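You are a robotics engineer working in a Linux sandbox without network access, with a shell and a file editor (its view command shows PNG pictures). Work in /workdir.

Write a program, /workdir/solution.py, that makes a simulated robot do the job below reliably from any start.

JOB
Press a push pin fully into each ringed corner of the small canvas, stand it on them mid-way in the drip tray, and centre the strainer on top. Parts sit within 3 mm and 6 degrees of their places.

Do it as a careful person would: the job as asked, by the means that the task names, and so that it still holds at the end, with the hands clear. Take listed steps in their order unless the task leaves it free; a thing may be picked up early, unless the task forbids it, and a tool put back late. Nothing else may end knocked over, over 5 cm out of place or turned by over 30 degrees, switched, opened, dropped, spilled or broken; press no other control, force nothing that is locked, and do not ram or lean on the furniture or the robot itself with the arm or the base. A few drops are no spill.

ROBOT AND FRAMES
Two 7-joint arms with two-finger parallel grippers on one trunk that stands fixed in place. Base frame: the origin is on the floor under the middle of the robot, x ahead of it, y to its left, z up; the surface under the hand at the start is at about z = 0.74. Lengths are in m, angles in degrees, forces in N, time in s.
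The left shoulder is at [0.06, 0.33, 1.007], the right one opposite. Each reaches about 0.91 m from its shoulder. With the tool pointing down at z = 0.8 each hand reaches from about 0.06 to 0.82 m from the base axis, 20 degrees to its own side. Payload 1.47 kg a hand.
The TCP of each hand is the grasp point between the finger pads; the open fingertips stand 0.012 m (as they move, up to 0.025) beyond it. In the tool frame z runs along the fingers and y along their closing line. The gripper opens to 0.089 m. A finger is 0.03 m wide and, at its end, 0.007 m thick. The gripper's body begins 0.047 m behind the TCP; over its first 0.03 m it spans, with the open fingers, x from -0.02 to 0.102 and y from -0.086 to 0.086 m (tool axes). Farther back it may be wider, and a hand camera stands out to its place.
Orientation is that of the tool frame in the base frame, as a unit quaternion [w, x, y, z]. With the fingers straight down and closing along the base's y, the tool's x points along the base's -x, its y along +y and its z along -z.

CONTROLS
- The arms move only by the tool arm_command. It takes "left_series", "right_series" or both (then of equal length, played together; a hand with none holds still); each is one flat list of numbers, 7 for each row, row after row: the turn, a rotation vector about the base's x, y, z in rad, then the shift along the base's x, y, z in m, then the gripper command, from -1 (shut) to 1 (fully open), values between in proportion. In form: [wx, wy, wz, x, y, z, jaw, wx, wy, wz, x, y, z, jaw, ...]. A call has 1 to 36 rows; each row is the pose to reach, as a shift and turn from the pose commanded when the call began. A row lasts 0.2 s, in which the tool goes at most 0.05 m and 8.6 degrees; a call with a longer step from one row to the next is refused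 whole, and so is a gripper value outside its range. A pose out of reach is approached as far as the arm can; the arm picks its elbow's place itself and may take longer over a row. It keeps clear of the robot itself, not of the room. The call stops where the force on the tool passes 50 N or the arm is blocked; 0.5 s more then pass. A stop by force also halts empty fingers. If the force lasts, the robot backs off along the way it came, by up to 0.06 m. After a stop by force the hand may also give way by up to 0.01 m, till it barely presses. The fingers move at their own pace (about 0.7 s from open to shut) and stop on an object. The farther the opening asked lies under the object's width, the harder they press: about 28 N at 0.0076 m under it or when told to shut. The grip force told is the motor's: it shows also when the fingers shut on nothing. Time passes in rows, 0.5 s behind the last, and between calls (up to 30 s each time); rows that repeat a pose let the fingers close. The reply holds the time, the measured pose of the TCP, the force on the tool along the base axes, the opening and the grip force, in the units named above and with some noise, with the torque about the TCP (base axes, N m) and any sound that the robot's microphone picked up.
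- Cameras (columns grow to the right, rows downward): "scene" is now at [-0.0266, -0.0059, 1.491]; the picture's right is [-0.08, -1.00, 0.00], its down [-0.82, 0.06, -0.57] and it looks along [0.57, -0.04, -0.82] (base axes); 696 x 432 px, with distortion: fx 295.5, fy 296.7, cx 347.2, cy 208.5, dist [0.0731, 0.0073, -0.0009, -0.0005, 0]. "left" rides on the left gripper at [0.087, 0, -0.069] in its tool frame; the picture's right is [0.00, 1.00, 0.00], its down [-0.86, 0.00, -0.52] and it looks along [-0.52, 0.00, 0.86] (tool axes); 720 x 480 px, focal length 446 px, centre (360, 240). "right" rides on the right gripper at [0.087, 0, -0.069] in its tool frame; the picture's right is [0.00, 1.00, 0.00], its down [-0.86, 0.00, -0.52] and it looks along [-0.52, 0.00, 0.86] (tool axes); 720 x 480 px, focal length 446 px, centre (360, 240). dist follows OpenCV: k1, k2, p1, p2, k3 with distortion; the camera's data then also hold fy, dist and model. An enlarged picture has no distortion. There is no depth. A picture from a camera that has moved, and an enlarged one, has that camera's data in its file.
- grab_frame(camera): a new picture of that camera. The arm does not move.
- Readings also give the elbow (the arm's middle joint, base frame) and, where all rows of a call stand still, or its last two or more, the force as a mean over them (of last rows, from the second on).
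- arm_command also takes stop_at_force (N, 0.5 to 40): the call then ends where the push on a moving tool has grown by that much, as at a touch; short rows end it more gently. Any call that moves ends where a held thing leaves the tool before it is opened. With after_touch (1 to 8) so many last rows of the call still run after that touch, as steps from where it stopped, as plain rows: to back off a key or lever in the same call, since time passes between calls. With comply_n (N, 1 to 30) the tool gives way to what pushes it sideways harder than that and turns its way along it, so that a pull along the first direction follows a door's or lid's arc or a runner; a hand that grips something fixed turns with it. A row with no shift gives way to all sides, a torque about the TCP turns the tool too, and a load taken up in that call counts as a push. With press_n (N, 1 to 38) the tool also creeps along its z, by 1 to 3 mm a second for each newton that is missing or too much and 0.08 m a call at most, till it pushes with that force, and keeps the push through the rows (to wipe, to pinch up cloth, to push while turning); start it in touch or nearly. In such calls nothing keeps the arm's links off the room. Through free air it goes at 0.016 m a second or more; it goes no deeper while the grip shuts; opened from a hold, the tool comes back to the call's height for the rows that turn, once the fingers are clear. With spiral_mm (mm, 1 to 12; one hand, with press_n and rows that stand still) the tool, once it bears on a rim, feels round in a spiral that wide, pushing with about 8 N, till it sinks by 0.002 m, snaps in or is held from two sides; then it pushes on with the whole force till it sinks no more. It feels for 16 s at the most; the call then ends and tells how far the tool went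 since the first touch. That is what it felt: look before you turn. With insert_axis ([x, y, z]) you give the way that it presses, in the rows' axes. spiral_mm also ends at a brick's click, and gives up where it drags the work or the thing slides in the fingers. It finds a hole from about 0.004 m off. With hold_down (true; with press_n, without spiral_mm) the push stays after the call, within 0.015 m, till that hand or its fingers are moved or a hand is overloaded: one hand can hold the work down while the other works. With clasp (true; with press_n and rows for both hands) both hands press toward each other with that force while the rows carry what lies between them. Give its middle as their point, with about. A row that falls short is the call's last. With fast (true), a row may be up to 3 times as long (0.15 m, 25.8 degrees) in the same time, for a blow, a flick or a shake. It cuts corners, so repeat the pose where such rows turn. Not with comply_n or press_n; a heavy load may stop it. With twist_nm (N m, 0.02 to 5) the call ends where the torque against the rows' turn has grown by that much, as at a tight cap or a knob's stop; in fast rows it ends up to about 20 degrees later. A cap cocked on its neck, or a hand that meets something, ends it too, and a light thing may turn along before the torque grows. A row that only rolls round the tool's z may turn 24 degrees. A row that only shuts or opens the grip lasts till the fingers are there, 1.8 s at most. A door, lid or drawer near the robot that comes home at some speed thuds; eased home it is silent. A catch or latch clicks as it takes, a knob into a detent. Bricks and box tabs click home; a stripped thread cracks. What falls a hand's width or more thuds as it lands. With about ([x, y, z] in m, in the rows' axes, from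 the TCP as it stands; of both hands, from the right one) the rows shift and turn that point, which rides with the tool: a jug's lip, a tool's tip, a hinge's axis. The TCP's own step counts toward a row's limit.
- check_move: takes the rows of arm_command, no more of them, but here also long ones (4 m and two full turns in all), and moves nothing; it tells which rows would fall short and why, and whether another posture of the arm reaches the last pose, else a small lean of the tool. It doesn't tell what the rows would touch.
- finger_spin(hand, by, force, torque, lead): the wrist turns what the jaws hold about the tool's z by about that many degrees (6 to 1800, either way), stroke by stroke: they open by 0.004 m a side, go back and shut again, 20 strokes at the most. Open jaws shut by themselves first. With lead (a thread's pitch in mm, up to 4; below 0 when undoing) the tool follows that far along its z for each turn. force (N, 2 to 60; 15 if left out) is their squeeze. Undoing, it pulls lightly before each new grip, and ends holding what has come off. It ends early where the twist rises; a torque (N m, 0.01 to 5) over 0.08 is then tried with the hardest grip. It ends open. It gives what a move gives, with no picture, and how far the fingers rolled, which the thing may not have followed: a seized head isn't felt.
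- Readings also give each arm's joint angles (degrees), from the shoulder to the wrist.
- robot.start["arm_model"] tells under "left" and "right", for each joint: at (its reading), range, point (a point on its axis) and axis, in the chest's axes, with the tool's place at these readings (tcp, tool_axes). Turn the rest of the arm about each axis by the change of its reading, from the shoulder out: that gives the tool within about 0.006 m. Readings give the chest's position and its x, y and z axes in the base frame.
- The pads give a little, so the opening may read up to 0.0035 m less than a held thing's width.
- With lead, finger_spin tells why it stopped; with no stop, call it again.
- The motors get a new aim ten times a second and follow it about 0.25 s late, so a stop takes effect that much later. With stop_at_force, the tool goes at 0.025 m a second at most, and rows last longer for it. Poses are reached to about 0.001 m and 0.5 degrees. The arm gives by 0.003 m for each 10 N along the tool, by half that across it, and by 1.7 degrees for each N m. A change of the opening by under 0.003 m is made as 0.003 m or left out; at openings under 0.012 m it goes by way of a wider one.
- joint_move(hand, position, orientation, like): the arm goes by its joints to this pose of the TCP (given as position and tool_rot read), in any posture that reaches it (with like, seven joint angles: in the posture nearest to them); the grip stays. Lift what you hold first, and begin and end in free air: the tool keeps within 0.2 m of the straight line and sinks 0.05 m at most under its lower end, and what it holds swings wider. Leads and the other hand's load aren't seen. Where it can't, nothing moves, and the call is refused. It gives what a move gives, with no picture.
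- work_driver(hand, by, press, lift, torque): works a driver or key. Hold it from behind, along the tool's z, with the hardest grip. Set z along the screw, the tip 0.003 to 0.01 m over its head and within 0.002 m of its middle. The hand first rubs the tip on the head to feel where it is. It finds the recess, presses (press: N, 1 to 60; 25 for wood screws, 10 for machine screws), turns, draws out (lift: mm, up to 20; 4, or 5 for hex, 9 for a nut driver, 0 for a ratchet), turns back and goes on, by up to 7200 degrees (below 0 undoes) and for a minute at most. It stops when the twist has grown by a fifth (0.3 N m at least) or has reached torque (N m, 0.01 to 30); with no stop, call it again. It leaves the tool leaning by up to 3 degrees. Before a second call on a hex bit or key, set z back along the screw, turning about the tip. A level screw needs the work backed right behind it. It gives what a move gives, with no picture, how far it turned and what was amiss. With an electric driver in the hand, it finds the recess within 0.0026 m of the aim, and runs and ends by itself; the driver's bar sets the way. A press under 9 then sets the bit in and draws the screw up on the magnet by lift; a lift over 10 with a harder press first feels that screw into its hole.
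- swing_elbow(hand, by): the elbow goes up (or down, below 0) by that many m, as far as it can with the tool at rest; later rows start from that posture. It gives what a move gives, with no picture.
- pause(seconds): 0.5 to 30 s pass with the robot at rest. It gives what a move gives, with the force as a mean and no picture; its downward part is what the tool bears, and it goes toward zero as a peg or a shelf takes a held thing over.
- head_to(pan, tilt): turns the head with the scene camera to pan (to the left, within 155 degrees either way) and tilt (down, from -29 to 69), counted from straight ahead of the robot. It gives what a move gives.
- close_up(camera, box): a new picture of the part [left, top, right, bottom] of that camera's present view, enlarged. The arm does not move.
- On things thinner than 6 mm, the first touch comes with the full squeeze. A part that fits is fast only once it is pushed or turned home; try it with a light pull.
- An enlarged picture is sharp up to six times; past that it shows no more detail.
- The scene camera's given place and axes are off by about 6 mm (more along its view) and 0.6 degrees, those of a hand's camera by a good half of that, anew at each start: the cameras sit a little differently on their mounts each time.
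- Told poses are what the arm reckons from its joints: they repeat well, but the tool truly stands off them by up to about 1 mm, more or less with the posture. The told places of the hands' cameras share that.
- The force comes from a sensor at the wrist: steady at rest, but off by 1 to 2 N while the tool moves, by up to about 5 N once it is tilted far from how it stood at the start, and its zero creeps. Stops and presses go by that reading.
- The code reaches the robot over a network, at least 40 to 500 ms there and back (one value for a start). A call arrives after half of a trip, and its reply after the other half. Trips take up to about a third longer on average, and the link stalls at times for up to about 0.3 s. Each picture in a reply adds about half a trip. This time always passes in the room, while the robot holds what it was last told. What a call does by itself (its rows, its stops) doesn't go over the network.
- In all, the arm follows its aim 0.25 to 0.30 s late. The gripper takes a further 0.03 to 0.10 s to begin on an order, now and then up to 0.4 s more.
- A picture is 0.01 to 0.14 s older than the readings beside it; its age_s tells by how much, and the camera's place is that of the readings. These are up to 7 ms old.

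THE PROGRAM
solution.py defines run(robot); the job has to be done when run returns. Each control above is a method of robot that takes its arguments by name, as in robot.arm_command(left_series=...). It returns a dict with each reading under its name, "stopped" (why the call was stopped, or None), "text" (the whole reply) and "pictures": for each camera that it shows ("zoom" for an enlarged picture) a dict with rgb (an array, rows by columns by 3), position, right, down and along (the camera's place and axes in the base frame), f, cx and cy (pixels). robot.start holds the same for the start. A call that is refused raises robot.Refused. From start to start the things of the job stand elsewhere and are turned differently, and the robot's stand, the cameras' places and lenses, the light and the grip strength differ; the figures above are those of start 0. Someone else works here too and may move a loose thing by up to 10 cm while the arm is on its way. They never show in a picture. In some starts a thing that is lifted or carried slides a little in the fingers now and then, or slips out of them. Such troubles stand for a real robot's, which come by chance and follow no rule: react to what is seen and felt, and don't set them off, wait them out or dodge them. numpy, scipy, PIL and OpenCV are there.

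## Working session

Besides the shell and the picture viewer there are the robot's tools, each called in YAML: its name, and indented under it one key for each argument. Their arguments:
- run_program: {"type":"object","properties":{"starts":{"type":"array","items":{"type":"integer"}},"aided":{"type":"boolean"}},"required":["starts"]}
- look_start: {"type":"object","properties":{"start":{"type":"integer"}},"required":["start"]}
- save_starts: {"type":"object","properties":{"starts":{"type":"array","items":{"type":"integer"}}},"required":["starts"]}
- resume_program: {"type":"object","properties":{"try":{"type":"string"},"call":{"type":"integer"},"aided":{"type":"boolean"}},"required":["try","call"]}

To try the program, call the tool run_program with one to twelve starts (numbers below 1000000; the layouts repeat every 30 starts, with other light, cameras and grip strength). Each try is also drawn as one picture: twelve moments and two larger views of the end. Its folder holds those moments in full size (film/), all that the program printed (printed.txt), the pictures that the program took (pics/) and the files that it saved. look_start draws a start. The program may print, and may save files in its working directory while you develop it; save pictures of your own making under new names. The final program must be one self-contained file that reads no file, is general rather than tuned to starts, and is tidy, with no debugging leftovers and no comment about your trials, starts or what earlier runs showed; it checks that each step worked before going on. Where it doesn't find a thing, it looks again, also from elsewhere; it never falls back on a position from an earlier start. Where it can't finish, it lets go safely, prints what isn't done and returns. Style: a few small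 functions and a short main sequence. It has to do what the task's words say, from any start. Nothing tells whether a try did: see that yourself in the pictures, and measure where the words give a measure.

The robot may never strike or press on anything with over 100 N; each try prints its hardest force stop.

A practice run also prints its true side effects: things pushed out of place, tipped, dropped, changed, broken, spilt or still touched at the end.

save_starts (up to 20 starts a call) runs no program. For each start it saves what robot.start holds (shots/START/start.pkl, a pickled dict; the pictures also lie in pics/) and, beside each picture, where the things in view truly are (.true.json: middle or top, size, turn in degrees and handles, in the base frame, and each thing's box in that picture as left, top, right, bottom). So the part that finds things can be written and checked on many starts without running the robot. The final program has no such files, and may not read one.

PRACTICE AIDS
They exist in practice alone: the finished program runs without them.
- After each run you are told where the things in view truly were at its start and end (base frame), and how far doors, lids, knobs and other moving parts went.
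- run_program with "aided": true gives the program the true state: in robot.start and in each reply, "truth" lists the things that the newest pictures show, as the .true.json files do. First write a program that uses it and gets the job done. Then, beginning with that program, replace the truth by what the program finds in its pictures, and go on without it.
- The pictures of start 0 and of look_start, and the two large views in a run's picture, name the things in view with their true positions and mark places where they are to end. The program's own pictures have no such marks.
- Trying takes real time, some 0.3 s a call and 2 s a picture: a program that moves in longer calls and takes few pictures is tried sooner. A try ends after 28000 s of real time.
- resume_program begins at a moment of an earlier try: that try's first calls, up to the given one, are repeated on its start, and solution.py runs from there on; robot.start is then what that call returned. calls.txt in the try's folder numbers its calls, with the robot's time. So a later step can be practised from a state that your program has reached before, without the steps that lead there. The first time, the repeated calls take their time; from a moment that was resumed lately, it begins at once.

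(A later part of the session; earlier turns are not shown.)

run_program:
  starts: [140,141,142,145,147,148,149,150,152,159,163,174]

```text
start 140: the program ran to its end; ended at 919 s after 599 calls; force stops 0; side effects: none; picture: runs/070_start140/film.png
truly, at the start (base frame, m): small white canvas middle [0.429, -0.027, 0.748], turned 136.0 degrees; pouring strainer middle [0.553, -0.212, 0.757], turned 151.0 degrees; large push pin middle [0.584, 0.217, 0.747], turned 156.0 degrees; large push pin middle [0.596, 0.159, 0.747], turned -176.0 degrees; large push pin middle [0.538, -0.147, 0.747], turned -167.0 degrees; large push pin middle [0.496, -0.091, 0.747], turned 160.0 degrees; cork block middle [0.553, 0.079, 0.75], turned -45.0 degrees; medium divider middle [0.776, -0.362, 0.775], turned -45.0 degrees; short divider middle [0.799, -0.34, 0.775], turned -45.0 degrees; drip tray middle [0.677, -0.108, 0.747], turned -45.0 degrees; medium divider middle [0.822, -0.317, 0.775], turned -45.0 degrees; slotted block middle [0.822, -0.317, 0.751], turned -45.0 degrees; short divider middle [0.844, -0.294, 0.775], turned -45.0 degrees; long divider middle [0.867, -0.272, 0.775], turned -45.0 degrees
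truly, at the end (base frame, m): small white canvas middle [0.677, -0.109, 0.772], turned -46.0 degrees; pouring strainer middle [0.677, -0.108, 0.798], turned 165.0 degrees; large push pin middle [0.589, -0.108, 0.758], turned 153.0 degrees
Mishap: the right hand doesn't hold the strainer.

start 141: the program ran to its end; ended at 827 s after 520 calls; force stops 0; side effects: none; picture: runs/070_start141/film.png
truly, at the start (base frame, m): small white canvas middle [0.424, 0.034, 0.748], turned -109.0 degrees; pouring strainer middle [0.511, -0.116, 0.757], turned 175.0 degrees; large push pin middle [0.637, -0.073, 0.751], turned -79.0 degrees; large push pin middle [0.523, 0.247, 0.747], turned 10.0 degrees; large push pin middle [0.633, 0.027, 0.751], turned -138.0 degrees; large push pin middle [0.623, 0.171, 0.747], turned 26.0 degrees; cork block middle [0.553, 0.15, 0.75], turned -45.0 degrees; drip tray middle [0.677, -0.038, 0.747], turned -45.0 degrees; canvas leaflet middle [0.842, 0.181, 0.873], turned -50.0 degrees
truly, at the end (base frame, m): small white canvas middle [0.678, -0.038, 0.772], turned -135.0 degrees; pouring strainer middle [0.678, -0.038, 0.798], turned 175.0 degrees; large push pin middle [0.678, -0.125, 0.758], turned -138.0 degrees; large push pin middle [0.679, 0.05, 0.759], turned -49.0 degrees; large push pin middle [0.59, -0.037, 0.758], turned 33.0 degrees; large push pin middle [0.766, -0.038, 0.759], turned 118.0 degrees; cork block middle [0.553, 0.15, 0.75], turned -45.0 degrees

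start 142: the program ran to its end; ended at 710 s after 486 calls; force stops 0; side effects: none; picture: runs/070_start142/film.png
truly, at the start (base frame, m): small white canvas middle [0.383, -0.022, 0.748], turned 75.0 degrees; pouring strainer middle [0.648, -0.071, 0.757], turned -116.0 degrees; large push pin middle [0.589, -0.089, 0.747], turned -178.0 degrees; large push pin middle [0.514, -0.027, 0.747], turned -129.0 degrees; large push pin middle [0.299, 0.215, 0.747], turned -52.0 degrees; large push pin middle [0.365, 0.093, 0.747], turned -175.0 degrees; canvas leaflet middle [0.572, 0.378, 0.873], turned 9.0 degrees; cork block middle [0.385, 0.147, 0.75], turned 0.0 degrees; drip tray middle [0.605, 0.102, 0.747], turned 0.0 degrees
truly, at the end (base frame, m): small white canvas middle [0.605, 0.103, 0.772], turned 0.0 degrees; pouring strainer middle [0.605, 0.103, 0.798], turned -102.0 degrees; canvas leaflet middle [0.572, 0.378, 0.873], turned 9.0 degrees; cork block middle [0.385, 0.147, 0.75], turned 0.0 degrees

start 145: the program ran to its end; ended at 679 s after 506 calls; force stops 0; side effects: none; picture: runs/070_start145/film.png
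truly, at the start (base frame, m): small white canvas middle [0.39, -0.024, 0.748], turned -96.0 degrees; pouring strainer middle [0.566, -0.115, 0.757], turned -24.0 degrees; large push pin middle [0.291, 0.062, 0.747], turned 53.0 degrees; large push pin middle [0.553, 0.172, 0.751], turned -171.0 degrees; large push pin middle [0.54, -0.074, 0.747], turned -30.0 degrees; large push pin middle [0.53, 0.056, 0.751], turned 50.0 degrees; canvas leaflet middle [0.511, 0.372, 0.873], turned 11.0 degrees; cork block middle [0.385, 0.147, 0.75], turned 0.0 degrees; drip tray middle [0.605, 0.102, 0.747], turned 0.0 degrees
truly, at the end (base frame, m): small white canvas middle [0.606, 0.102, 0.772], turned -91.0 degrees; pouring strainer middle [0.606, 0.103, 0.798], turned -9.0 degrees; canvas leaflet middle [0.511, 0.372, 0.873], turned 11.0 degrees; cork block middle [0.385, 0.147, 0.75], turned 0.0 degrees

start 147: the program ran to its end; ended at 716 s after 531 calls; force stops 0; side effects: none; picture: runs/070_start147/film.png
truly, at the start (base frame, m): small white canvas middle [0.466, -0.015, 0.748], turned -139.0 degrees; pouring strainer middle [0.574, -0.263, 0.757], turned 176.0 degrees; large push pin middle [0.623, 0.011, 0.747], turned 153.0 degrees; large push pin middle [0.664, -0.104, 0.751], turned 166.0 degrees; large push pin middle [0.37, 0.053, 0.747], turned -54.0 degrees; large push pin middle [0.643, -0.059, 0.751], turned 151.0 degrees; cork block middle [0.553, 0.079, 0.75], turned -45.0 degrees; drip tray middle [0.677, -0.108, 0.747], turned -45.0 degrees
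truly, at the end (base frame, m): small white canvas middle [0.676, -0.108, 0.772], turned -134.0 degrees; pouring strainer middle [0.676, -0.108, 0.798], turned -171.0 degrees; large push pin middle [0.675, -0.02, 0.759], turned 111.0 degrees; large push pin middle [0.764, -0.107, 0.759], turned 176.0 degrees; large push pin middle [0.677, -0.195, 0.759], turned 98.0 degrees; large push pin middle [0.588, -0.109, 0.758], turned -171.0 degrees

start 148: the program ran to its end; ended at 880 s after 590 calls; force stops 0; side effects: none; picture: runs/070_start148/film.png
truly, at the start (base frame, m): small white canvas middle [0.464, -0.014, 0.748], turned -93.0 degrees; pouring strainer middle [0.652, -0.08, 0.757], turned 113.0 degrees; large push pin middle [0.589, 0.037, 0.747], turned -156.0 degrees; large push pin middle [0.454, 0.254, 0.747], turned -160.0 degrees; large push pin middle [0.622, 0.078, 0.751], turned 19.0 degrees; large push pin middle [0.459, 0.203, 0.747], turned -112.0 degrees; cork block middle [0.485, 0.147, 0.75], turned 0.0 degrees; canvas leaflet middle [0.663, 0.388, 0.873], turned -5.0 degrees; drip tray middle [0.705, 0.102, 0.747], turned 0.0 degrees
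truly, at the end (base frame, m): small white canvas middle [0.707, 0.102, 0.772], turned -90.0 degrees; pouring strainer middle [0.708, 0.102, 0.798], turned 129.0 degrees; canvas leaflet middle [0.663, 0.388, 0.873], turned -5.0 degrees; cork block middle [0.485, 0.146, 0.75], turned -1.0 degrees
Mishap: a pin is no longer where it was.

start 149: the program ran to its end; ended at 881 s after 639 calls; force stops 0; side effects: none; picture: runs/070_start149/film.png
truly, at the start (base frame, m): small white canvas middle [0.483, -0.036, 0.748], turned 22.0 degrees; pouring strainer middle [0.664, -0.277, 0.757], turned -30.0 degrees; large push pin middle [0.736, 0.11, 0.747], turned 126.0 degrees; large push pin middle [0.76, -0.005, 0.751], turned 61.0 degrees; large push pin middle [0.73, -0.114, 0.751], turned 50.0 degrees; large push pin middle [0.583, 0.016, 0.747], turned -98.0 degrees; cork block middle [0.624, 0.079, 0.75], turned -45.0 degrees
truly, at the end (base frame, m): small white canvas middle [0.747, -0.11, 0.772], turned 135.0 degrees; pouring strainer middle [0.747, -0.11, 0.798], turned -17.0 degrees
Mishap: the right hand doesn't hold the strainer.

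start 150: the program ran to its end; ended at 736 s after 524 calls; force stops 0; side effects: none; picture: runs/070_start150/film.png
truly, at the start (base frame, m): small white canvas middle [0.416, 0.024, 0.748], turned -154.0 degrees; pouring strainer middle [0.657, -0.296, 0.757], turned 119.0 degrees; large push pin middle [0.692, 0.063, 0.751], turned 120.0 degrees; large push pin middle [0.614, -0.099, 0.751], turned -146.0 degrees; large push pin middle [0.635, 0.179, 0.747], turned 140.0 degrees; large push pin middle [0.513, 0.114, 0.747], turned -121.0 degrees; cork block middle [0.553, 0.15, 0.75], turned -45.0 degrees; drip tray middle [0.677, -0.038, 0.747], turned -45.0 degrees; medium divider middle [0.776, -0.291, 0.775], turned -45.0 degrees; short divider middle [0.799, -0.269, 0.775], turned -45.0 degrees; medium divider middle [0.822, -0.246, 0.775], turned -45.0 degrees; slotted block middle [0.822, -0.246, 0.751], turned -45.0 degrees; short divider middle [0.844, -0.224, 0.775], turned -45.0 degrees; long divider middle [0.867, -0.201, 0.775], turned -45.0 degrees
truly, at the end (base frame, m): small white canvas middle [0.676, -0.038, 0.772], turned -45.0 degrees; pouring strainer middle [0.677, -0.039, 0.798], turned 141.0 degrees; large push pin middle [0.676, -0.125, 0.758], turned 178.0 degrees; large push pin middle [0.588, -0.038, 0.759], turned -114.0 degrees; large push pin middle [0.676, 0.05, 0.758], turned 168.0 degrees; large push pin middle [0.764, -0.038, 0.759], turned -104.0 degrees; cork block middle [0.553, 0.15, 0.75], turned -45.0 degrees

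start 152: the program ran to its end; ended at 783 s after 575 calls; force stops 0; side effects: none; picture: runs/070_start152/film.png
truly, at the start (base frame, m): small white canvas middle [0.476, -0.091, 0.748], turned -15.0 degrees; pouring strainer middle [0.778, -0.115, 0.757], turned -131.0 degrees; large push pin middle [0.632, 0.011, 0.751], turned 116.0 degrees; large push pin middle [0.589, 0.067, 0.747], turned 163.0 degrees; large push pin middle [0.579, 0.115, 0.747], turned -31.0 degrees; large push pin middle [0.685, -0.041, 0.751], turned 98.0 degrees; cork block middle [0.485, 0.097, 0.75], turned 0.0 degrees; canvas leaflet middle [0.636, 0.345, 0.873], turned -11.0 degrees; drip tray middle [0.705, 0.052, 0.747], turned 0.0 degrees
truly, at the end (base frame, m): small white canvas middle [0.707, 0.052, 0.772], turned 180.0 degrees; pouring strainer middle [0.708, 0.052, 0.798], turned -117.0 degrees; large push pin middle [0.77, 0.114, 0.758], turned 12.0 degrees; large push pin middle [0.645, -0.01, 0.758], turned -1.0 degrees; large push pin middle [0.769, -0.01, 0.758], turned 126.0 degrees; large push pin middle [0.646, 0.114, 0.759], turned 10.0 degrees; canvas leaflet middle [0.636, 0.345, 0.873], turned -11.0 degrees; cork block middle [0.485, 0.097, 0.75], turned 0.0 degrees

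start 159: the program ran to its end; ended at 760 s after 518 calls; force stops 0; side effects: none; picture: runs/070_start159/film.png
truly, at the start (base frame, m): small white canvas middle [0.502, -0.023, 0.748], turned 3.0 degrees; pouring strainer middle [0.738, -0.057, 0.757], turned 166.0 degrees; large push pin middle [0.624, 0.134, 0.751], turned 25.0 degrees; large push pin middle [0.691, 0.147, 0.751], turned 90.0 degrees; large push pin middle [0.624, -0.044, 0.747], turned 16.0 degrees; large push pin middle [0.666, 0.044, 0.751], turned -127.0 degrees; canvas leaflet middle [0.617, 0.364, 0.873], turned -3.0 degrees; cork block middle [0.485, 0.147, 0.75], turned 0.0 degrees; drip tray middle [0.705, 0.102, 0.747], turned 0.0 degrees
truly, at the end (base frame, m): small white canvas middle [0.705, 0.102, 0.772], turned 90.0 degrees; pouring strainer middle [0.704, 0.101, 0.798], turned 178.0 degrees; canvas leaflet middle [0.617, 0.364, 0.873], turned -3.0 degrees; cork block middle [0.485, 0.147, 0.75], turned 0.0 degrees

start 163: the program ran to its end; ended at 763 s after 552 calls; force stops 0; side effects: none; picture: runs/070_start163/film.png
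truly, at the start (base frame, m): small white canvas middle [0.398, -0.054, 0.748], turned -2.0 degrees; pouring strainer middle [0.654, -0.144, 0.757], turned -173.0 degrees; large push pin middle [0.413, -0.151, 0.747], turned 106.0 degrees; large push pin middle [0.477, 0.153, 0.747], turned -146.0 degrees; large push pin middle [0.45, 0.167, 0.747], turned 126.0 degrees; large push pin middle [0.525, 0.119, 0.751], turned -178.0 degrees; canvas leaflet middle [0.523, 0.318, 0.873], turned -2.0 degrees; cork block middle [0.385, 0.097, 0.75], turned 0.0 degrees; drip tray middle [0.605, 0.052, 0.747], turned 0.0 degrees
truly, at the end (base frame, m): small white canvas middle [0.605, 0.051, 0.772], turned 90.0 degrees; pouring strainer middle [0.605, 0.052, 0.798], turned -156.0 degrees; large push pin middle [0.667, -0.01, 0.759], turned 93.0 degrees; large push pin middle [0.542, 0.113, 0.758], turned 118.0 degrees; large push pin middle [0.666, 0.114, 0.759], turned 103.0 degrees; large push pin middle [0.543, -0.011, 0.758], turned 116.0 degrees; canvas leaflet middle [0.523, 0.318, 0.873], turned -2.0 degrees; cork block middle [0.385, 0.097, 0.75], turned 0.0 degrees

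start 174: the program ran to its end; ended at 716 s after 501 calls; force stops 0; side effects: none; picture: runs/070_start174/film.png
truly, at the start (base frame, m): small white canvas middle [0.407, -0.042, 0.748], turned -49.0 degrees; pouring strainer middle [0.485, -0.169, 0.757], turned -4.0 degrees; large push pin middle [0.706, 0.055, 0.747], turned -147.0 degrees; large push pin middle [0.579, 0.135, 0.747], turned -82.0 degrees; large push pin middle [0.685, -0.061, 0.751], turned 172.0 degrees; large push pin middle [0.654, -0.022, 0.751], turned 154.0 degrees; cork block middle [0.553, 0.079, 0.75], turned -45.0 degrees; drip tray middle [0.677, -0.108, 0.747], turned -45.0 degrees; medium divider middle [0.776, -0.362, 0.775], turned -45.0 degrees; short divider middle [0.799, -0.34, 0.775], turned -45.0 degrees; medium divider middle [0.822, -0.317, 0.775], turned -45.0 degrees; short divider middle [0.844, -0.294, 0.775], turned -45.0 degrees; slotted block middle [0.822, -0.317, 0.751], turned -45.0 degrees; long divider middle [0.867, -0.272, 0.775], turned -45.0 degrees; canvas leaflet middle [0.812, 0.169, 0.873], turned -37.0 degrees
truly, at the end (base frame, m): small white canvas middle [0.677, -0.109, 0.772], turned 45.0 degrees; pouring strainer middle [0.676, -0.109, 0.798], turned -5.0 degrees; large push pin middle [0.589, -0.109, 0.759], turned -155.0 degrees; large push pin middle [0.677, -0.022, 0.758], turned 22.0 degrees; large push pin middle [0.677, -0.197, 0.759], turned 92.0 degrees; large push pin middle [0.764, -0.109, 0.759], turned 138.0 degrees
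Mishap: the left hand did not get to its place (stopped in row 4 (left hand): the held thing left the tool; the commanded pose is now the measured one).
```

```bash
cd /workdir && md5sum solution.py && wc -l solution.py && ls runs | tail -15 && ls runs/070_start148 && cat runs/070_start148/printed.txt
```

```text
5524acab8b982659f64e5e61c7dc46c0  solution.py
2145 solution.py
069_start137
069_start139
069_start96
070_start140
070_start141
070_start142
070_start145
070_start147
070_start148
070_start149
070_start150
070_start152
070_start159
070_start163
070_start174
calls.txt
film
film.png
pics
printed.txt
solution.py
Mishap: a pin is no longer where it was.
```

View /workdir/runs/070_start148/film.png

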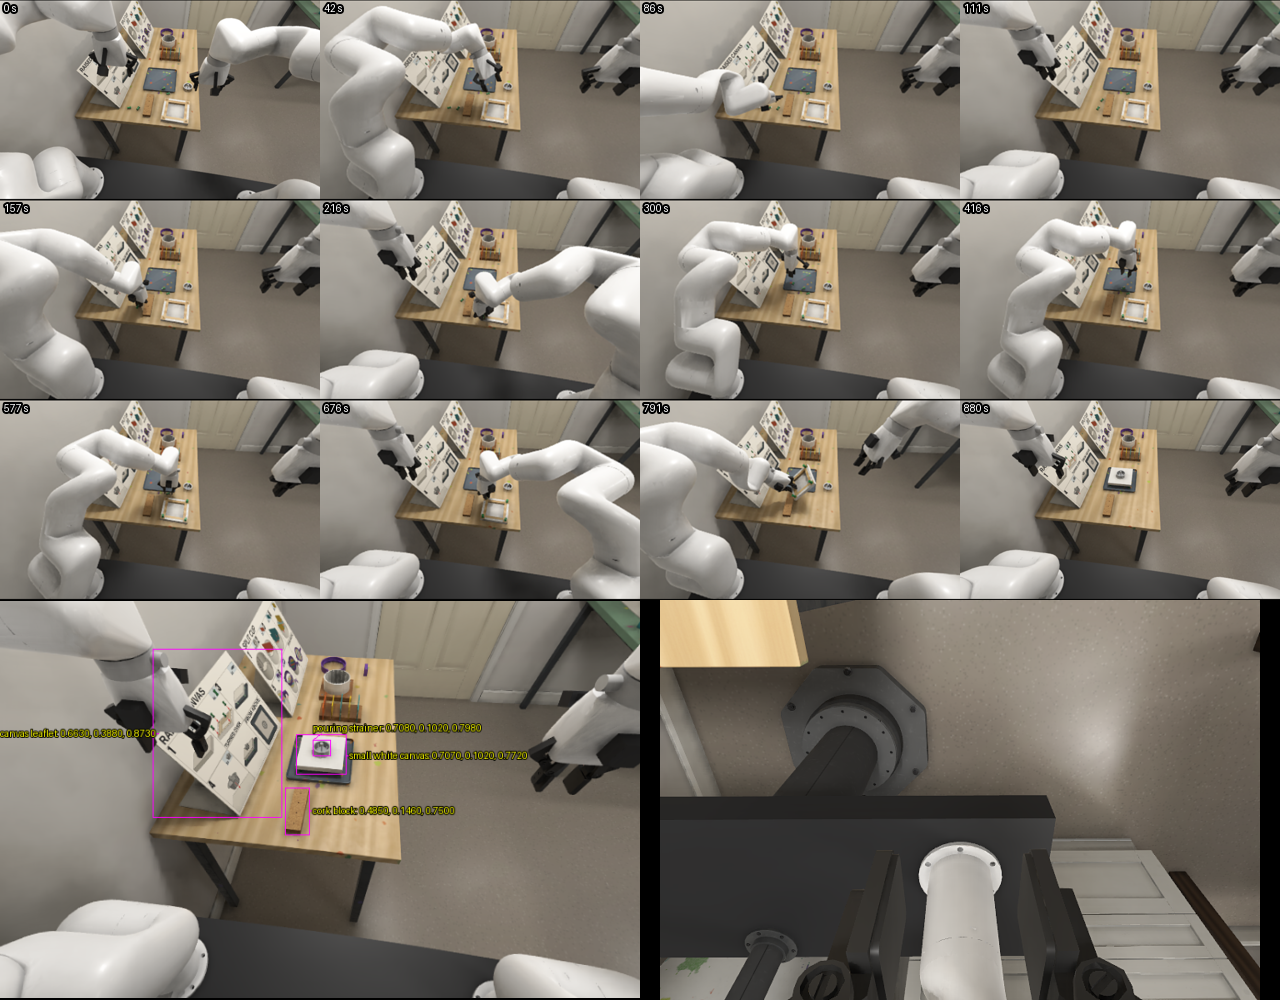

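```bash
cd /workdir && cat dev/lib.py | head -120; ls src dev; ls runs/070_start148/pics | tail -40; tail -40 runs/070_start148/calls.txt | cut -c1-160
```

```text
import glob,pickle,json
for _f in sorted(glob.glob('/workdir/src/*.py')): exec(compile(open(_f).read(),_f,'exec'))
np.set_printoptions(precision=4,suppress=True,linewidth=170)
def start(s): return pickle.load(open(f'/workdir/shots/{s}/start.pkl','rb'))
def loadpic(f):
    p=json.load(open(f[:-4]+'.json')); p={k:np.array(v) if isinstance(v,list) else v for k,v in p.items()}
    p['rgb']=cv2.imread(f)[...,::-1].copy(); return p
def data(run):
    meta,T=pickle.load(open(f'/workdir/runs/{run}/data.pkl','rb'))
    for k,(h,p,at) in meta.items(): p['rgb']=cv2.imdecode(p['rgb'],1)
    return meta,T
def mont(ims,cols,sc=.5,out='/workdir/dev/m.png',names=None):
    o=[]
    for k,i in enumerate(ims):
        i=np.nan_to_num(i)
        if i.ndim==2: i=np.dstack([i]*3)
        i=cv2.resize(np.clip(i,0,255).astype(np.uint8),None,fx=sc,fy=sc,interpolation=cv2.INTER_AREA)
        if names: cv2.putText(i,str(names[k]),(3,14),0,.45,(255,0,0),1)
        o.append(i)
    H=max(i.shape[0] for i in o);W=max(i.shape[1] for i in o)
    o=[np.pad(i,((0,H-i.shape[0]),(0,W-i.shape[1]),(0,0))) for i in o]
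    while len(o)%cols:o.append(o[0]*0)
    cv2.imwrite(out,np.vstack([np.hstack(o[i:i+cols]) for i in range(0,len(o),cols)])[...,::-1])
dev:
37_old.py
base.py
dbg.py
e1.py
e2.py
e3.py
e4.py
e5.py
f1.py
f10.py
f11.py
f12.py
f13.py
f14.py
f15.py
f16.py
f17.py
f18.py
f19.py
f2.py
f20.py
f21.py
f22.py
f3.py
f4.py
f5.py
f6.py
f7.py
f8.py
f9.py
final.sh
final_a.py
lib.py
lint.py
logs.sh
m.png
meas1.py
mk.sh
mont.py
note.py
ov.py
ov0.png
ov1.png
ov2.png
ov2.py
ov3.png
ov3.py
ov4.png
res.py
resume_from
t1.py
t10.py
t11.py
t12.py
t13.py
t14.py
t15.py
t2.py
t20.py
t21.py
t22.py
t23.py
t24.py
t3.py
t30.py
t31.py
t32.py
t33.py
t34.py
t35.py
t4.py
t40.py
t41.py
t42.py
t43.py
t44.py
t45.py
t46.py
t47.py
t48.py
t49.py
t5.py
t50.py
t51.py
t52.py
t53.py
t54.py
t55.py
t6.py
t7.py
t8.py
t9.py
target

src:
10_head.py
20_robot.py
30_vision.py
35_pinvision.py
37_held.py
40_room.py
45_worker.py
50_grasp.py
60_pins.py
70_canvas.py
75_centre.py
80_strainer.py
90_main.py
437_right.json
437_right.png
439_zoom.json
439_zoom.png
444_zoom.json
444_zoom.png
461_zoom.json
461_zoom.png
463_zoom.json
463_zoom.png
467_zoom.json
467_zoom.png
485_zoom.json
485_zoom.png
486_zoom.json
486_zoom.png
497_zoom.json
497_zoom.png
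498_zoom.json
498_zoom.png
569_right.json
569_right.png
571_right.json
571_right.png
575_left.json
575_left.png
577_left.json
577_left.png
581_left.json
581_left.png
607_left.json
607_left.png
618_left.json
618_left.png
620_left.json
620_left.png
624_zoom.json
624_zoom.png
642_left.json
642_left.png
550 820.6 s arm_command
551 824.0 s joint_move
552 826.3 s joint_move
553 827.9 s arm_command
554 828.2 s grab_frame
555 830.5 s joint_move
556 832.3 s arm_command
557 833.6 s arm_command
558 835.2 s arm_command
559 837.0 s arm_command
560 838.3 s arm_command
561 839.8 s arm_command
562 841.7 s joint_move
563 843.5 s arm_command
564 843.7 s grab_frame
565 845.4 s joint_move
566 845.6 s grab_frame
567 848.5 s joint_move
568 850.1 s arm_command
569 852.8 s joint_move
570 853.1 s close_up
571 854.6 s arm_command
572 856.3 s arm_command
573 857.3 s arm_command
574 858.3 s arm_command
575 859.2 s arm_command
576 860.9 s arm_command
577 862.0 s arm_command
578 863.4 s arm_command
579 864.6 s joint_move
580 865.6 s arm_command
581 866.6 s arm_command
582 868.9 s arm_command
583 870.5 s arm_command
584 871.9 s arm_command
585 873.5 s arm_command
586 875.1 s joint_move
587 876.9 s arm_command
588 877.1 s grab_frame
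589 880.0 s joint_move
```

```bash
cd /workdir && grep -n "^def \|^class " solution.py
```

```text
45:class Trouble(Exception):
51:def unit(v):
55:def turn(axis, degrees):
59:def level(degrees):
65:def heading(v):
69:def angle(a, b):
73:def wrap(degrees, period=360):
77:def at_height(p, z):
81:def swing(a, b):
87:def frame(z, x):
94:def square_to(z):
99:def grid(*ranges, step):
105:def pointing(camera_heading, lean=0.0):
111:def other(hand):
115:def bearing(hand, p):
119:def stretch(hand, p, axes):
128:class View:
160:class Arm:
214:class Body:
345:def camera_pose(target, distance, camera_heading, lean=CAMERA_TILT):
354:class Spot:
374:def ratio(rgb, a, b):
378:def warmth(rgb):
383:def coldness(rgb):
387:def redness(rgb):
392:def lightness(rgb):
396:def whiteness(rgb):
400:def greenness(rgb):
405:def canvas_pattern(u, v):
411:def box_pattern(half_u, half_v, border, depth=1.0):
418:def disc_pattern(u, v):
422:def bowl_pattern(u, v):
427:def leaflet_pattern(u, v):
431:def top_view(views, middle, half, cell=0.002):
445:def search(views, feature, pattern, size, middle, half, yaws):
470:def box_edges(half_u, half_v, corner=0.006, facing=1):
480:def circle_edges(radius, facing=1):
485:def edge_offsets(view, image, points, normals, span):
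495:def snap(view, feature, spot, edges, reach=0.005, tilting=False):
523:class Shape:
570:def ring_places(canvas):
574:def find_ring(view, near, reach=0.003):
585:def camera_correction(sightings, canvas):
599:class Pin:
631:def green_places(views, middle, half):
642:class Silhouette:
689:def support(silhouettes, pin):
693:def refine_pin(silhouettes, pin, shifts=np.eye(3), spins=None, tolerances=(0.8, 0.2)):
710:def needle_evidence(view, pin):
726:def pin_guesses(silhouettes, middles):
742:def find_pins(views, near):
764:def visible_edges(view, pin, side):
780:def edge_strengths(view, blur):
788:def match_edges(views, pin, side, shifts, spin, turns, blur, asides):
807:def match_held(views, pin, side):
821:def match_rim(views, places, normals):
840:def leaning_strainer(views, tray):
852:def pad_outline():
861:def tip_at(opening):
866:def finger_points(opening):
874:def hand_points(opening):
885:def beside_or_above(sideways, upward):
890:def outside_box(local, half):
897:class Room:
987:class Load:
993:class Worker(Body):
1113:def by_nearness(p):
1117:def check_grip(worker, hand, width, name):
1122:def back_off(pose, by=APPROACH):
1126:def meetings(giver, over, heights):
1137:def same_way_round(canvas, before):
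1142:def ring_sightings(view, canvas):
1152:def calibrate(worker, hand):
1169:def find_leaflet(views, before):
1175:def survey(worker, thorough=False):
1202:def loose_places(room, views):
1211:def put_back(worker, hand, pose, opening):
1217:def lower_and_let_go(worker, hand, opening):
1223:def poise(worker, hand, place, axes):
1231:def drag(worker, hand, place, axes, stroke):
1242:def free_hands(worker):
1261:class Grasp:
1275:def overhang(held):
1283:def square_holds(pin):
1295:def oblique_holds(pin):
1305:def pin_grasps(room, pin, neighbours, holds):
1326:def rolling_ways(room, pin, neighbours):
1348:def inspect_pin(worker, place):
1369:def laid_flat(pin, floor):
1376:def choose_grasp(worker, pin, neighbours, skip=0):
1395:def choose_rolling(worker, pin, neighbours):
1401:def pick_pin(worker, hand, grasp, pin):
1431:def check_holding(worker, hand):
1436:def lay_pin_down(worker, hand, held):
1462:def taking_pose(pin, giver_axes, held):
1469:def pin_meeting(worker, giver, held):
1483:def measure_held(worker, hand, held, watchers=()):
1498:def hand_over_pin(worker, giver, held):
1524:def press(worker, hand, aim, axes, force, least_give=0.0):
1547:def upright_pose(worker, hand, ring, held):
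1557:def find_ring_below(worker, hand, number, held):
1575:def insert_pin(worker, hand, number, held):
1595:def press_home(worker, hand, ring, axes):
1607:def fit_pin(worker, pin, neighbours, skip):
1629:def press_in_pins(worker):
1658:def bar_hold(sign, lean):
1663:def edge_hold(sign):
1667:def holding(canvas, hold):
1672:def lifting_pose(canvas, spin, grip):
1676:def canvas_load(hold, put_down):
1680:def tipped(front, pitch):
1687:def lowering(front, pitch, sign, slack=0.006):
1702:def can_lower(worker, hand, front, pitch, sign):
1712:def lowering_ways(worker, spot, creep, hands=HANDS[::-1], signs=(1, -1)):
1724:def ways_into_tray(worker, *choices):
1729:def standing_holds(worker):
1734:def canvas_meeting(worker, holds, giver):
1748:def lifting_ways(worker, hand, canvas):
1762:def plan_turning(worker):
1775:def lift_canvas(worker, hand, spin, grip):
1797:def fetch_canvas(worker):
1813:def hand_over_canvas(worker, giver, hold, sign, meeting):
1829:def take_edge(worker, hand, sign):
1835:def turn_canvas_over(worker):
1849:def pluck_canvas(worker):
1873:def scoop_canvas(worker):
1901:def stand_canvas(worker, hand, sign):
1925:def is_in_tray(room):
1929:def measure_standing(worker):
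1944:def pushing_pose(worker, point, way):
1960:def dragging_pose(worker, point):
1972:def nudge(worker, way, distance, twist, further):
1993:def centre_canvas(worker, tolerance):
2010:def stand_canvas_in_tray(worker):
2029:def knob_pose(worker, hand, rim, lean):
2039:def plan_carrying(worker, goals):
2052:def lift_strainer(worker, hand, pose):
2077:def set_strainer_down(worker, hand, place, axes):
2089:def put_strainer_on_top(worker):
2112:def get_ready(worker):
2119:def stack_up(worker):
2125:def persist(worker, step, tries):
2139:def run(robot):
```

```bash
cd /workdir && sed -n 426,598p solution.py && sed -n 1925,2145p solution.py; cat runs/070_start148/pics/642_left.json; ls runs/070_start148/pics | wc -l; ls runs/070_start152/pics | tail -14
```

```text
def leaflet_pattern(u, v):
    return np.where((abs(u) < LEAFLET_HALF + 0.01) & (abs(v) < 0.022), (v > 0) & (abs(u) < LEAFLET_HALF), np.nan)


def top_view(views, middle, half, cell=0.002):
    """The level of `middle` as seen from above, out of the steepest views; NaN where unseen."""
    steps = np.arange(-half, half + cell / 2, cell)
    points = middle + np.stack(np.meshgrid(steps, steps, [0.0]), -1)[:, :, 0]
    picture = np.full(points.shape, np.nan, np.float32)
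    best = np.zeros(points.shape[:2])
    for view in views:
        colours = view.sample(view.past_fingers(), points)
        steep = unit(view.place - points)[..., 2] * np.isfinite(colours[..., 0])
        picture[steep > best] = colours[steep > best]
        best = np.maximum(best, steep)
    return picture, points


def search(views, feature, pattern, size, middle, half, yaws):
    """The spot within `half` of `middle` where the pattern fits best, and how well (up to 1)."""
    cell, cells = 0.002, int(size / 0.002)
    picture, points = top_view(views, middle, half + cells * cell, cell)
    seen = np.isfinite(picture[..., 0]).astype(np.float32)
    values = np.nan_to_num(feature(picture) - np.nanmedian(feature(picture)))
    steps = np.arange(-cells, cells + 1) * cell
    grid = np.stack(np.meshgrid(steps, steps, [0.0]), -1)[:, :, 0]
    best = None, 0.0
    for yaw in yaws:
        wanted = pattern(*np.moveaxis(grid @ turn(UP, yaw), -1, 0)[:2])
        used, wanted = np.isfinite(wanted), np.nan_to_num(wanted)
        count, total, squares, inside, overlap = (
            cv2.matchTemplate(image, kernel.astype(np.float32), cv2.TM_CCORR) for image, kernel in
            ((seen, used), (values, used), (values ** 2, used), (seen, wanted), (values, wanted)))
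        count = np.maximum(count, 1)
        spread = (squares - total ** 2 / count + count * 0.02 ** 2) * (inside - inside ** 2 / count)
        score = (overlap - total * inside / count) / np.sqrt(np.maximum(spread, 1e-3))
        score *= np.minimum(1, count / (0.8 * used.sum())) ** 2
        row, column = np.unravel_index(score.argmax(), score.shape)
        if score[row, column] > best[1]:
            best = Spot(points[row + cells, column + cells], yaw), float(score[row, column])
    return best


def box_edges(half_u, half_v, corner=0.006, facing=1):
    """Points along a rectangle's sides, short of the corners, and their normals."""
    points, normals = [], []
    for k, (out, along) in enumerate([(half_u, half_v), (half_v, half_u)] * 2):
        for s in np.linspace(corner - along, along - corner, 24):
            points.append(out * level(90 * k) + s * level(90 * k + 90))
            normals.append(facing * level(90 * k))
    return np.array(points), np.array(normals)


def circle_edges(radius, facing=1):
    normals = level(np.arange(0, 360, 6.0))
    return radius * normals, facing * normals


def edge_offsets(view, image, points, normals, span):
    """How far along each normal the image falls most steeply, and whether that is a clear edge."""
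    steps = np.linspace(-span, span, 81)
    profiles = view.sample(image, points[:, None] + steps[:, None] * normals[:, None])
    slopes = np.nan_to_num(-ndimage.gaussian_filter1d(profiles, 0.0003 / (span / 40), order=1))
    peak = slopes.max(1, keepdims=True)
    weights = np.maximum(slopes - 0.7 * peak, 0) + 1e-12
    return weights @ steps / weights.sum(1), peak[:, 0] > max(0.25 * np.percentile(peak, 75), 0.75 * span)


def snap(view, feature, spot, edges, reach=0.005, tilting=False):
    """Moves an outline onto edges where the feature falls along the normals: on its level, or tilting it too.

    Returns the spot and the share of the outline that lies on such an edge.
    """
    local, local_normals = edges
    size = np.abs((local * local_normals).sum(1)).min()
    blur = max(0.6, 0.0003 * view.focal / np.linalg.norm(spot.place - view.place))
    image = cv2.GaussianBlur(feature(view.past_fingers()), None, blur)
    # The freedoms are three shifts, three turns and the size.
    freedom = np.array([0.05, 0.05, 0.05, 0.3, 0.3, 0.2, 0] if tilting else [0.05, 0.05, 0, 0, 0, 0.2, 0.05])
    for span in (2 * reach, reach, 0.002) if tilting else (reach, 0.002):
        points, normals = spot.world(local), local_normals @ spot.axes.T
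        offsets, found = edge_offsets(view, image, points, normals, span)
        if found.sum() < 8:
            return spot, 0.0
        arms, rays = points - spot.place, points - view.place
        across = normals - np.outer((normals * rays).sum(1) / (rays @ spot.normal), spot.normal)
        design = np.column_stack([across, np.cross(arms, across), np.full(len(arms), size)])[found] * freedom
        fit = least_squares(lambda x: np.r_[(design @ x - offsets[found]) * 1e3, x], np.zeros(7),
                            loss="soft_l1", f_scale=0.2)
        shift, spin, growth = np.split(fit.x * freedom, [3, 6])
        spot = Spot(spot.place + shift, spot.yaw + np.degrees(spin[2]), unit(spot.normal + np.cross(spin, spot.normal)))
        local = local + local_normals * size * np.clip(growth, -0.04, 0.04)
    return spot, np.sum(np.abs(fit.fun[:-7]) < 0.6) / len(local)


@dataclass
class Shape:
    """How a flat thing is recognised."""
    name: str
    height: float
    feature: object
    pattern: object
    size: float
    yaws: object
    edges: tuple
    least_score: float = 0.6
    least_share: float = 0.45
    tilting: bool = False

    def snap(self, view, spot):
        return snap(view, self.feature, spot, self.edges, tilting=self.tilting)

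    def find(self, views, near=WORK_MIDDLE, half=WORK_HALF):
        for some in [views] + [[view] for view in views if self.tilting and len(views) > 1]:
            spot, score = search(some, self.feature, self.pattern, self.size,
                                 at_height(near, TABLE + self.height), half, self.yaws)
            if score > self.least_score:
                spot, share = max((self.snap(view, spot) for view in views), key=lambda fit: fit[1])
                if share >= self.least_share and -0.009 < spot.place[2] - TABLE - self.height < 0.03:
                    return spot
        return None


CANVAS = Shape("canvas", CANVAS_THICK, coldness, canvas_pattern, 0.12, range(0, 90, 3),
               box_edges(0.063, 0.063, 0.018, -1), 0.4)
CANVAS_FRONT = Shape("standing canvas", FRONT - TABLE, whiteness, box_pattern(CANVAS_HALF, CANVAS_HALF, 0.012, 0.04),
                     0.125, range(0, 90, 3), box_edges(CANVAS_HALF, CANVAS_HALF))
ANY_BACK, ANY_FRONT = (replace(shape, least_score=0.35, least_share=0.6, tilting=True)
                       for shape in (CANVAS, CANVAS_FRONT))
CANVAS_TOP = Shape("canvas's edge", 2 * CANVAS_HALF, whiteness, box_pattern(CANVAS_HALF, CANVAS_THICK / 2, 0.01), 0.088,
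                   range(0, 180, 3), box_edges(CANVAS_HALF, CANVAS_THICK / 2, 0.003), 0.6, 0.6, tilting=True)
TRAY = Shape("drip tray", TRAY_HEIGHT - 0.001, coldness, box_pattern(TRAY_HALF, TRAY_HALF, 0.016, 0.025), 0.17,
             range(0, 90, 3), box_edges(TRAY_HALF, TRAY_HALF, 0.018))
CORK = Shape("cork block", CORK_HEIGHT, redness, box_pattern(*CORK_HALF, 0.012), 0.096, range(0, 180, 3),
             box_edges(*CORK_HALF), 0.5, 0.0)
MOVED_CORK = replace(CORK, least_score=0.72)
STRAINER = Shape("strainer", STRAINER_RIM, coldness, disc_pattern, 0.042, [0], circle_edges(STRAINER_RADIUS))
STRAINER_ON_TOP = Shape("strainer", FRONT - TABLE + STRAINER_RIM, lightness, bowl_pattern, 0.032, [0],
                        circle_edges(STRAINER_BOWL, -1), 0.45)
LEAFLET = Shape("leaflet", 0.0, coldness, leaflet_pattern, 0.222, range(-70, 26, 2),
                (np.outer(np.linspace(-0.19, 0.19, 60), level(0)), np.tile(level(-90), (60, 1))), 0.6, 0.3)


def ring_places(canvas):
    return canvas.world(RING_OFFSET * CORNERS)


def find_ring(view, near, reach=0.003):
    """The middle of the ring at about this place, or None."""
    outer, inner = circle_edges(0.006, -1), circle_edges(0.0045)
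    spot, share = snap(view, lightness, Spot(near), outer, reach)
    if share > 0.6:
        again, share = snap(view, lightness, spot, inner, 0.0012)
        if share > 0.6:
            return (spot.place + again.place) / 2
    return None


def camera_correction(sightings, canvas):
    """The camera's offset on its mount, from [(picture, ring number, pixel)], and the misfit in px."""
    def misfit(x):
        rings = ring_places(Spot(canvas.place + x[6:9], canvas.yaw + np.degrees(x[9])))
        views = {id(picture): View(dict(picture, rgb=np.zeros(0)), x[:6]) for picture, _, _ in sightings}
        errors = [views[id(picture)].pixel(rings[k]) - pixel for picture, k, pixel in sightings]
        return np.r_[np.ravel(errors), x[:3] / 0.01, x[3:6] / 0.012, x[8] / 0.001]
    fit = least_squares(misfit, np.zeros(10), x_scale=0.001)
    return fit.x[:6], np.sqrt(np.mean(fit.fun[:-7] ** 2))


# ---------------------------------------------------------------- seeing pins

@dataclass(eq=False)
def is_in_tray(room):
    return outside_box(room.tray.local(ring_places(room.front)), TRAY_HALF).max() < -TRAY_WALL - 0.004


def measure_standing(worker):
    """Finds the standing canvas and the tray in one picture; returns that."""
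    room = worker.room
    hand = by_nearness(room.front.place)[0]
    worker.take_over(hand)
    for first in (0, 30, -30):
        view = worker.view_from_above(hand, room.front.place, 0.3, first=first)
        front, tray = CANVAS_FRONT.find([view], room.front.place, 0.03), TRAY.find([view], room.tray.place, 0.02)
        if front and tray:
            room.front, room.tray = same_way_round(front, tray), tray
            if is_in_tray(room):
                return view
    raise Trouble("the canvas doesn't stand in the tray")


def pushing_pose(worker, point, way):
    """A hand, and its pose, in which the shut fingers touch this point of the canvas's side; or None."""
    outline = (finger_points(0.0)[:, None] - np.outer(np.linspace(0, 0.008, 9), UP)).reshape(-1, 3)
    for lean in (0, 15, 30):
        for hand in by_nearness(point):
            for off in sorted(wrap(heading(way) - bearing(hand, point) + np.arange(4) * 90), key=abs):
                axes = pointing(bearing(hand, point) + off, lean)
                tips = outline @ axes.T
                tips = tips[tips[:, 2] < tips[:, 2].min() + 0.0105]
                foremost = tips[tips @ way > (tips @ way).max() - 0.001].mean(0)
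                contact = at_height(foremost + way * ((tips - foremost) @ way).max(), tips[:, 2].max())
                if all(worker.can_work(hand, point - contact - by * way, axes) for by in (0.01, 0)):
                    return hand, point - contact, axes
    return None


def dragging_pose(worker, point):
    """A hand, and its pose, in which the shut fingertips stand on this point."""
    for lean in (0, 15, 30, 42):
        for hand in by_nearness(point):
            axes = pointing(bearing(hand, point), lean)
            tips = finger_points(0.0) @ axes.T
            place = point - tips[tips[:, 2] < tips[:, 2].min() + 0.0003].mean(0)
            if worker.can_work(hand, place, axes):
                return hand, place, axes
    raise Trouble("the canvas is out of reach")


def nudge(worker, way, distance, twist, further):
    """Moves the canvas this far, off its middle so that it also turns by about `twist`.

    It is pushed by its side or, where that is out of reach, drawn along by the bar on the other side.
    """
    front, across = worker.room.front, np.cross(UP, way)
    aside = np.clip(-np.radians(twist) * GYRATION / distance, -0.055, 0.055)
    skew = np.radians(wrap(front.yaw - heading(way), 90))
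    middle = front.place + aside * (across - np.tan(skew) * way)
    stroke = (distance * (1 + aside ** 2 / GYRATION) + further) * way
    pushing = pushing_pose(worker, middle - CANVAS_HALF / np.cos(skew) * way, way)
    if not pushing:
        return drag(worker, *dragging_pose(worker, middle + (CANVAS_HALF - 0.02) / np.cos(skew) * way), stroke)
    hand, place, axes = pushing
    poise(worker, hand, place - 0.01 * way, axes)
    if worker.feel(hand, place - 0.01 * way) == 0:
        worker.feel(hand, place + stroke, 6.0, speed=0.012)
        worker.shift(hand, -0.006 * way, speed=0.03)
    worker.go(hand, *back_off(worker.pose(hand)))


def centre_canvas(worker, tolerance):
    """Nudges the standing canvas till it is square in the middle of the tray; returns the view that shows it."""
    room, further = worker.room, np.zeros(4)
    view = measure_standing(worker)
    for _ in range(14):
        before, ways = room.front, level(room.tray.yaw + np.arange(4) * 90)
        distances, twist = ways @ (room.tray.place - before.place), room.tray.yaw - before.yaw
        if np.linalg.norm(distances[:2]) < tolerance and abs(twist) < 3:
            return view
        k, twist = distances.argmax(), twist * (abs(twist) > 1.5)
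        distance = max(distances[k], min(abs(np.radians(twist)) * GYRATION / 0.11, 0.008))
        nudge(worker, ways[k], distance, twist, further[k])
        view = measure_standing(worker)
        further[k] += np.clip(distance - (room.front.place - before.place) @ ways[k], -0.002, 0.002)
    raise Trouble("the canvas doesn't come to the middle of the tray")


def stand_canvas_in_tray(worker):
    """Brings the canvas onto its pins in the middle of the tray, however it lies."""
    room = worker.room
    survey(worker)
    worker.park_both()
    if room.canvas:
        stand_canvas(worker, *turn_canvas_over(worker))
    elif room.edge:
        stand_canvas(worker, *pluck_canvas(worker))
    elif not is_in_tray(room) or abs(wrap(room.front.yaw - room.tray.yaw, 90)) > 20:
        stand_canvas(worker, *scoop_canvas(worker))
    centre_canvas(worker, 0.0013)


# ---------------------------------------------------------------- the strainer

KNOB_OPENING, CARRY = KNOB + 0.006, 0.018


def knob_pose(worker, hand, rim, lean):
    """A pose in which the hand, leaning so much, holds the knob of a strainer with its rim on this spot; or None."""
    for off in (0, 25, -25, 50, -50, 80, -80):
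        axes = pointing(bearing(hand, rim.place) + off - rim.yaw, lean)
        place = at_height(-axes @ [-0.007 * lean / 30, 0, TIP - 0.005], 0.0025 - (pad_outline() @ axes[2]).min())
        if worker.can_work(hand, rim.world(place), rim.axes @ axes):
            return rim.world(place), rim.axes @ axes
    return None


def plan_carrying(worker, goals):
    """A hand, with its poses for taking the strainer and for putting it on that hand's goal."""
    rim = worker.room.strainer
    for lean in (0, 10, 20, 30, 38):
        for hand in by_nearness(rim.place):
            with worker.room.without("strainer"):
                putting = knob_pose(worker, hand, Spot(goals[hand]), lean)
            taking = putting and knob_pose(worker, hand, rim, lean)
            if taking:
                return hand, taking, putting
    raise Trouble("the strainer is out of reach")


def lift_strainer(worker, hand, pose):
    """Takes the strainer up by its knob."""
    room = worker.room
    worker.take_over(hand)
    worker.grip(hand, 0.034)
    worker.travel(hand, *back_off(pose))
    seen, share = snap(worker.look(hand, room.strainer.place, 2), lightness, room.strainer, STRAINER_ON_TOP.edges)
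    if share < 0.35:
        raise Trouble("the strainer is no longer where it was")
    pose = pose[0] + seen.place - room.strainer.place, pose[1]
    worker.go(hand, *back_off(pose, 0.022))
    worker.settle(hand, *back_off(pose, 0.022))
    if worker.feel(hand, pose[0], 3.0) > 0.002:
        raise Trouble("the fingers met something on their way to the strainer")
    worker.settle(hand, *pose)
    worker.grip(hand, 0.0)
    check_grip(worker, hand, KNOB, "strainer")
    body = np.vstack([circle_edges(STRAINER_RADIUS)[0][::6] - depth * UP for depth in (0, STRAINER_RIM)])
    room.strainer = None
    worker.load[hand] = Load(partial(put_back, worker, hand, pose, KNOB_OPENING),
                             (seen.world(body) - pose[0]) @ pose[1])
    worker.shift(hand, 0.008 * UP, speed=0.03)
    worker.go(hand, at_height(pose[0], pose[0][2] - seen.place[2] + FRONT + STRAINER_RIM + CARRY))


def set_strainer_down(worker, hand, place, axes):
    """Lowers the strainer till it stands, and eases the squeeze before opening so that it doesn't jump."""
    worker.travel(hand, place + CARRY * UP, axes)
    check_grip(worker, hand, KNOB, "strainer")
    worker.go(hand, place + 0.01 * UP, axes, speed=0.05)
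    worker.settle(hand, place + 0.01 * UP, axes)
    worker.feel(hand, place - 0.002 * UP, 2.5, speed=0.01)
    worker.grip(hand, KNOB + 0.0005)
    worker.let_go(hand, KNOB_OPENING)
    worker.go(hand, *back_off((place, axes)), speed=0.08)


def put_strainer_on_top(worker):
    """Puts the strainer on the canvas, and again until it is seen to stand in the middle."""
    room, hand, drift = worker.room, None, dict.fromkeys(HANDS, np.zeros(3))
    for _ in range(6):
        on_top = STRAINER_ON_TOP.find([centre_canvas(worker, 0.002)], room.front.place, CANVAS_HALF)
        goal = at_height((room.front.place + room.tray.place) / 2, FRONT + STRAINER_RIM)
        if on_top and all(np.linalg.norm((on_top.place - spot.place)[:2]) < 0.0018 for spot in (room.front, room.tray)):
            return
        if hand and not on_top:
            raise Trouble("the strainer doesn't stand on the canvas")
        if hand and np.linalg.norm(on_top.place - goal) < 0.004:
            drift[hand] = np.clip(drift[hand] + 0.6 * (on_top.place - goal), -0.002, 0.002)
        room.strainer = on_top or room.strainer
        worker.park_both()
        hand, taking, putting = plan_carrying(worker, {each: goal - drift[each] for each in HANDS})
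        lift_strainer(worker, hand, taking)
        set_strainer_down(worker, hand, *putting)
        room.strainer = Spot(goal)
    raise Trouble("the strainer doesn't come to the middle of the canvas")


# ---------------------------------------------------------------- the job

def get_ready(worker):
    """Finds the things and matches the cameras with the hands."""
    survey(worker)
    for hand in HANDS:
        calibrate(worker, hand)


def stack_up(worker):
    """Stands the canvas on its pins in the middle of the tray and centres the strainer on top."""
    stand_canvas_in_tray(worker)
    put_strainer_on_top(worker)


def persist(worker, step, tries):
    """Does a step, beginning again with free hands after each mishap; tells whether it got done."""
    mishaps = Trouble, worker.robot.Refused, ValueError
    for _ in range(tries):
        try:
            step(worker)
            return True
        except mishaps as mishap:
            print(f"Mishap: {mishap}.")
        with suppress(*mishaps):
            free_hands(worker)
    return False


def run(robot):
    worker = Worker(robot)
    if not (persist(worker, get_ready, 3) and persist(worker, press_in_pins, 14)):
        print(f"Not done: {4 - len(worker.room.filled)} of the pins, the canvas and the strainer.")
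    elif not persist(worker, stack_up, 10):
        print("Not done: the canvas with the strainer on top doesn't stand in the middle of the tray.")
    persist(worker, Worker.park_both, 2)
{"position": [0.7088, 0.1031, 1.0813], "right": [-0.3325, -0.9431, -0.0037], "down": [-0.9431, 0.3325, -0.005], "along": [0.006, 0.0019, -1.0], "f": 446.1, "cx": 360.0, "cy": 240.0, "age_s": 0.046}160
552_left.json
552_left.png
578_right.json
578_right.png
590_right.json
590_right.png
601_right.json
601_right.png
603_right.json
603_right.png
607_zoom.json
607_zoom.png
627_right.json
627_right.png
```

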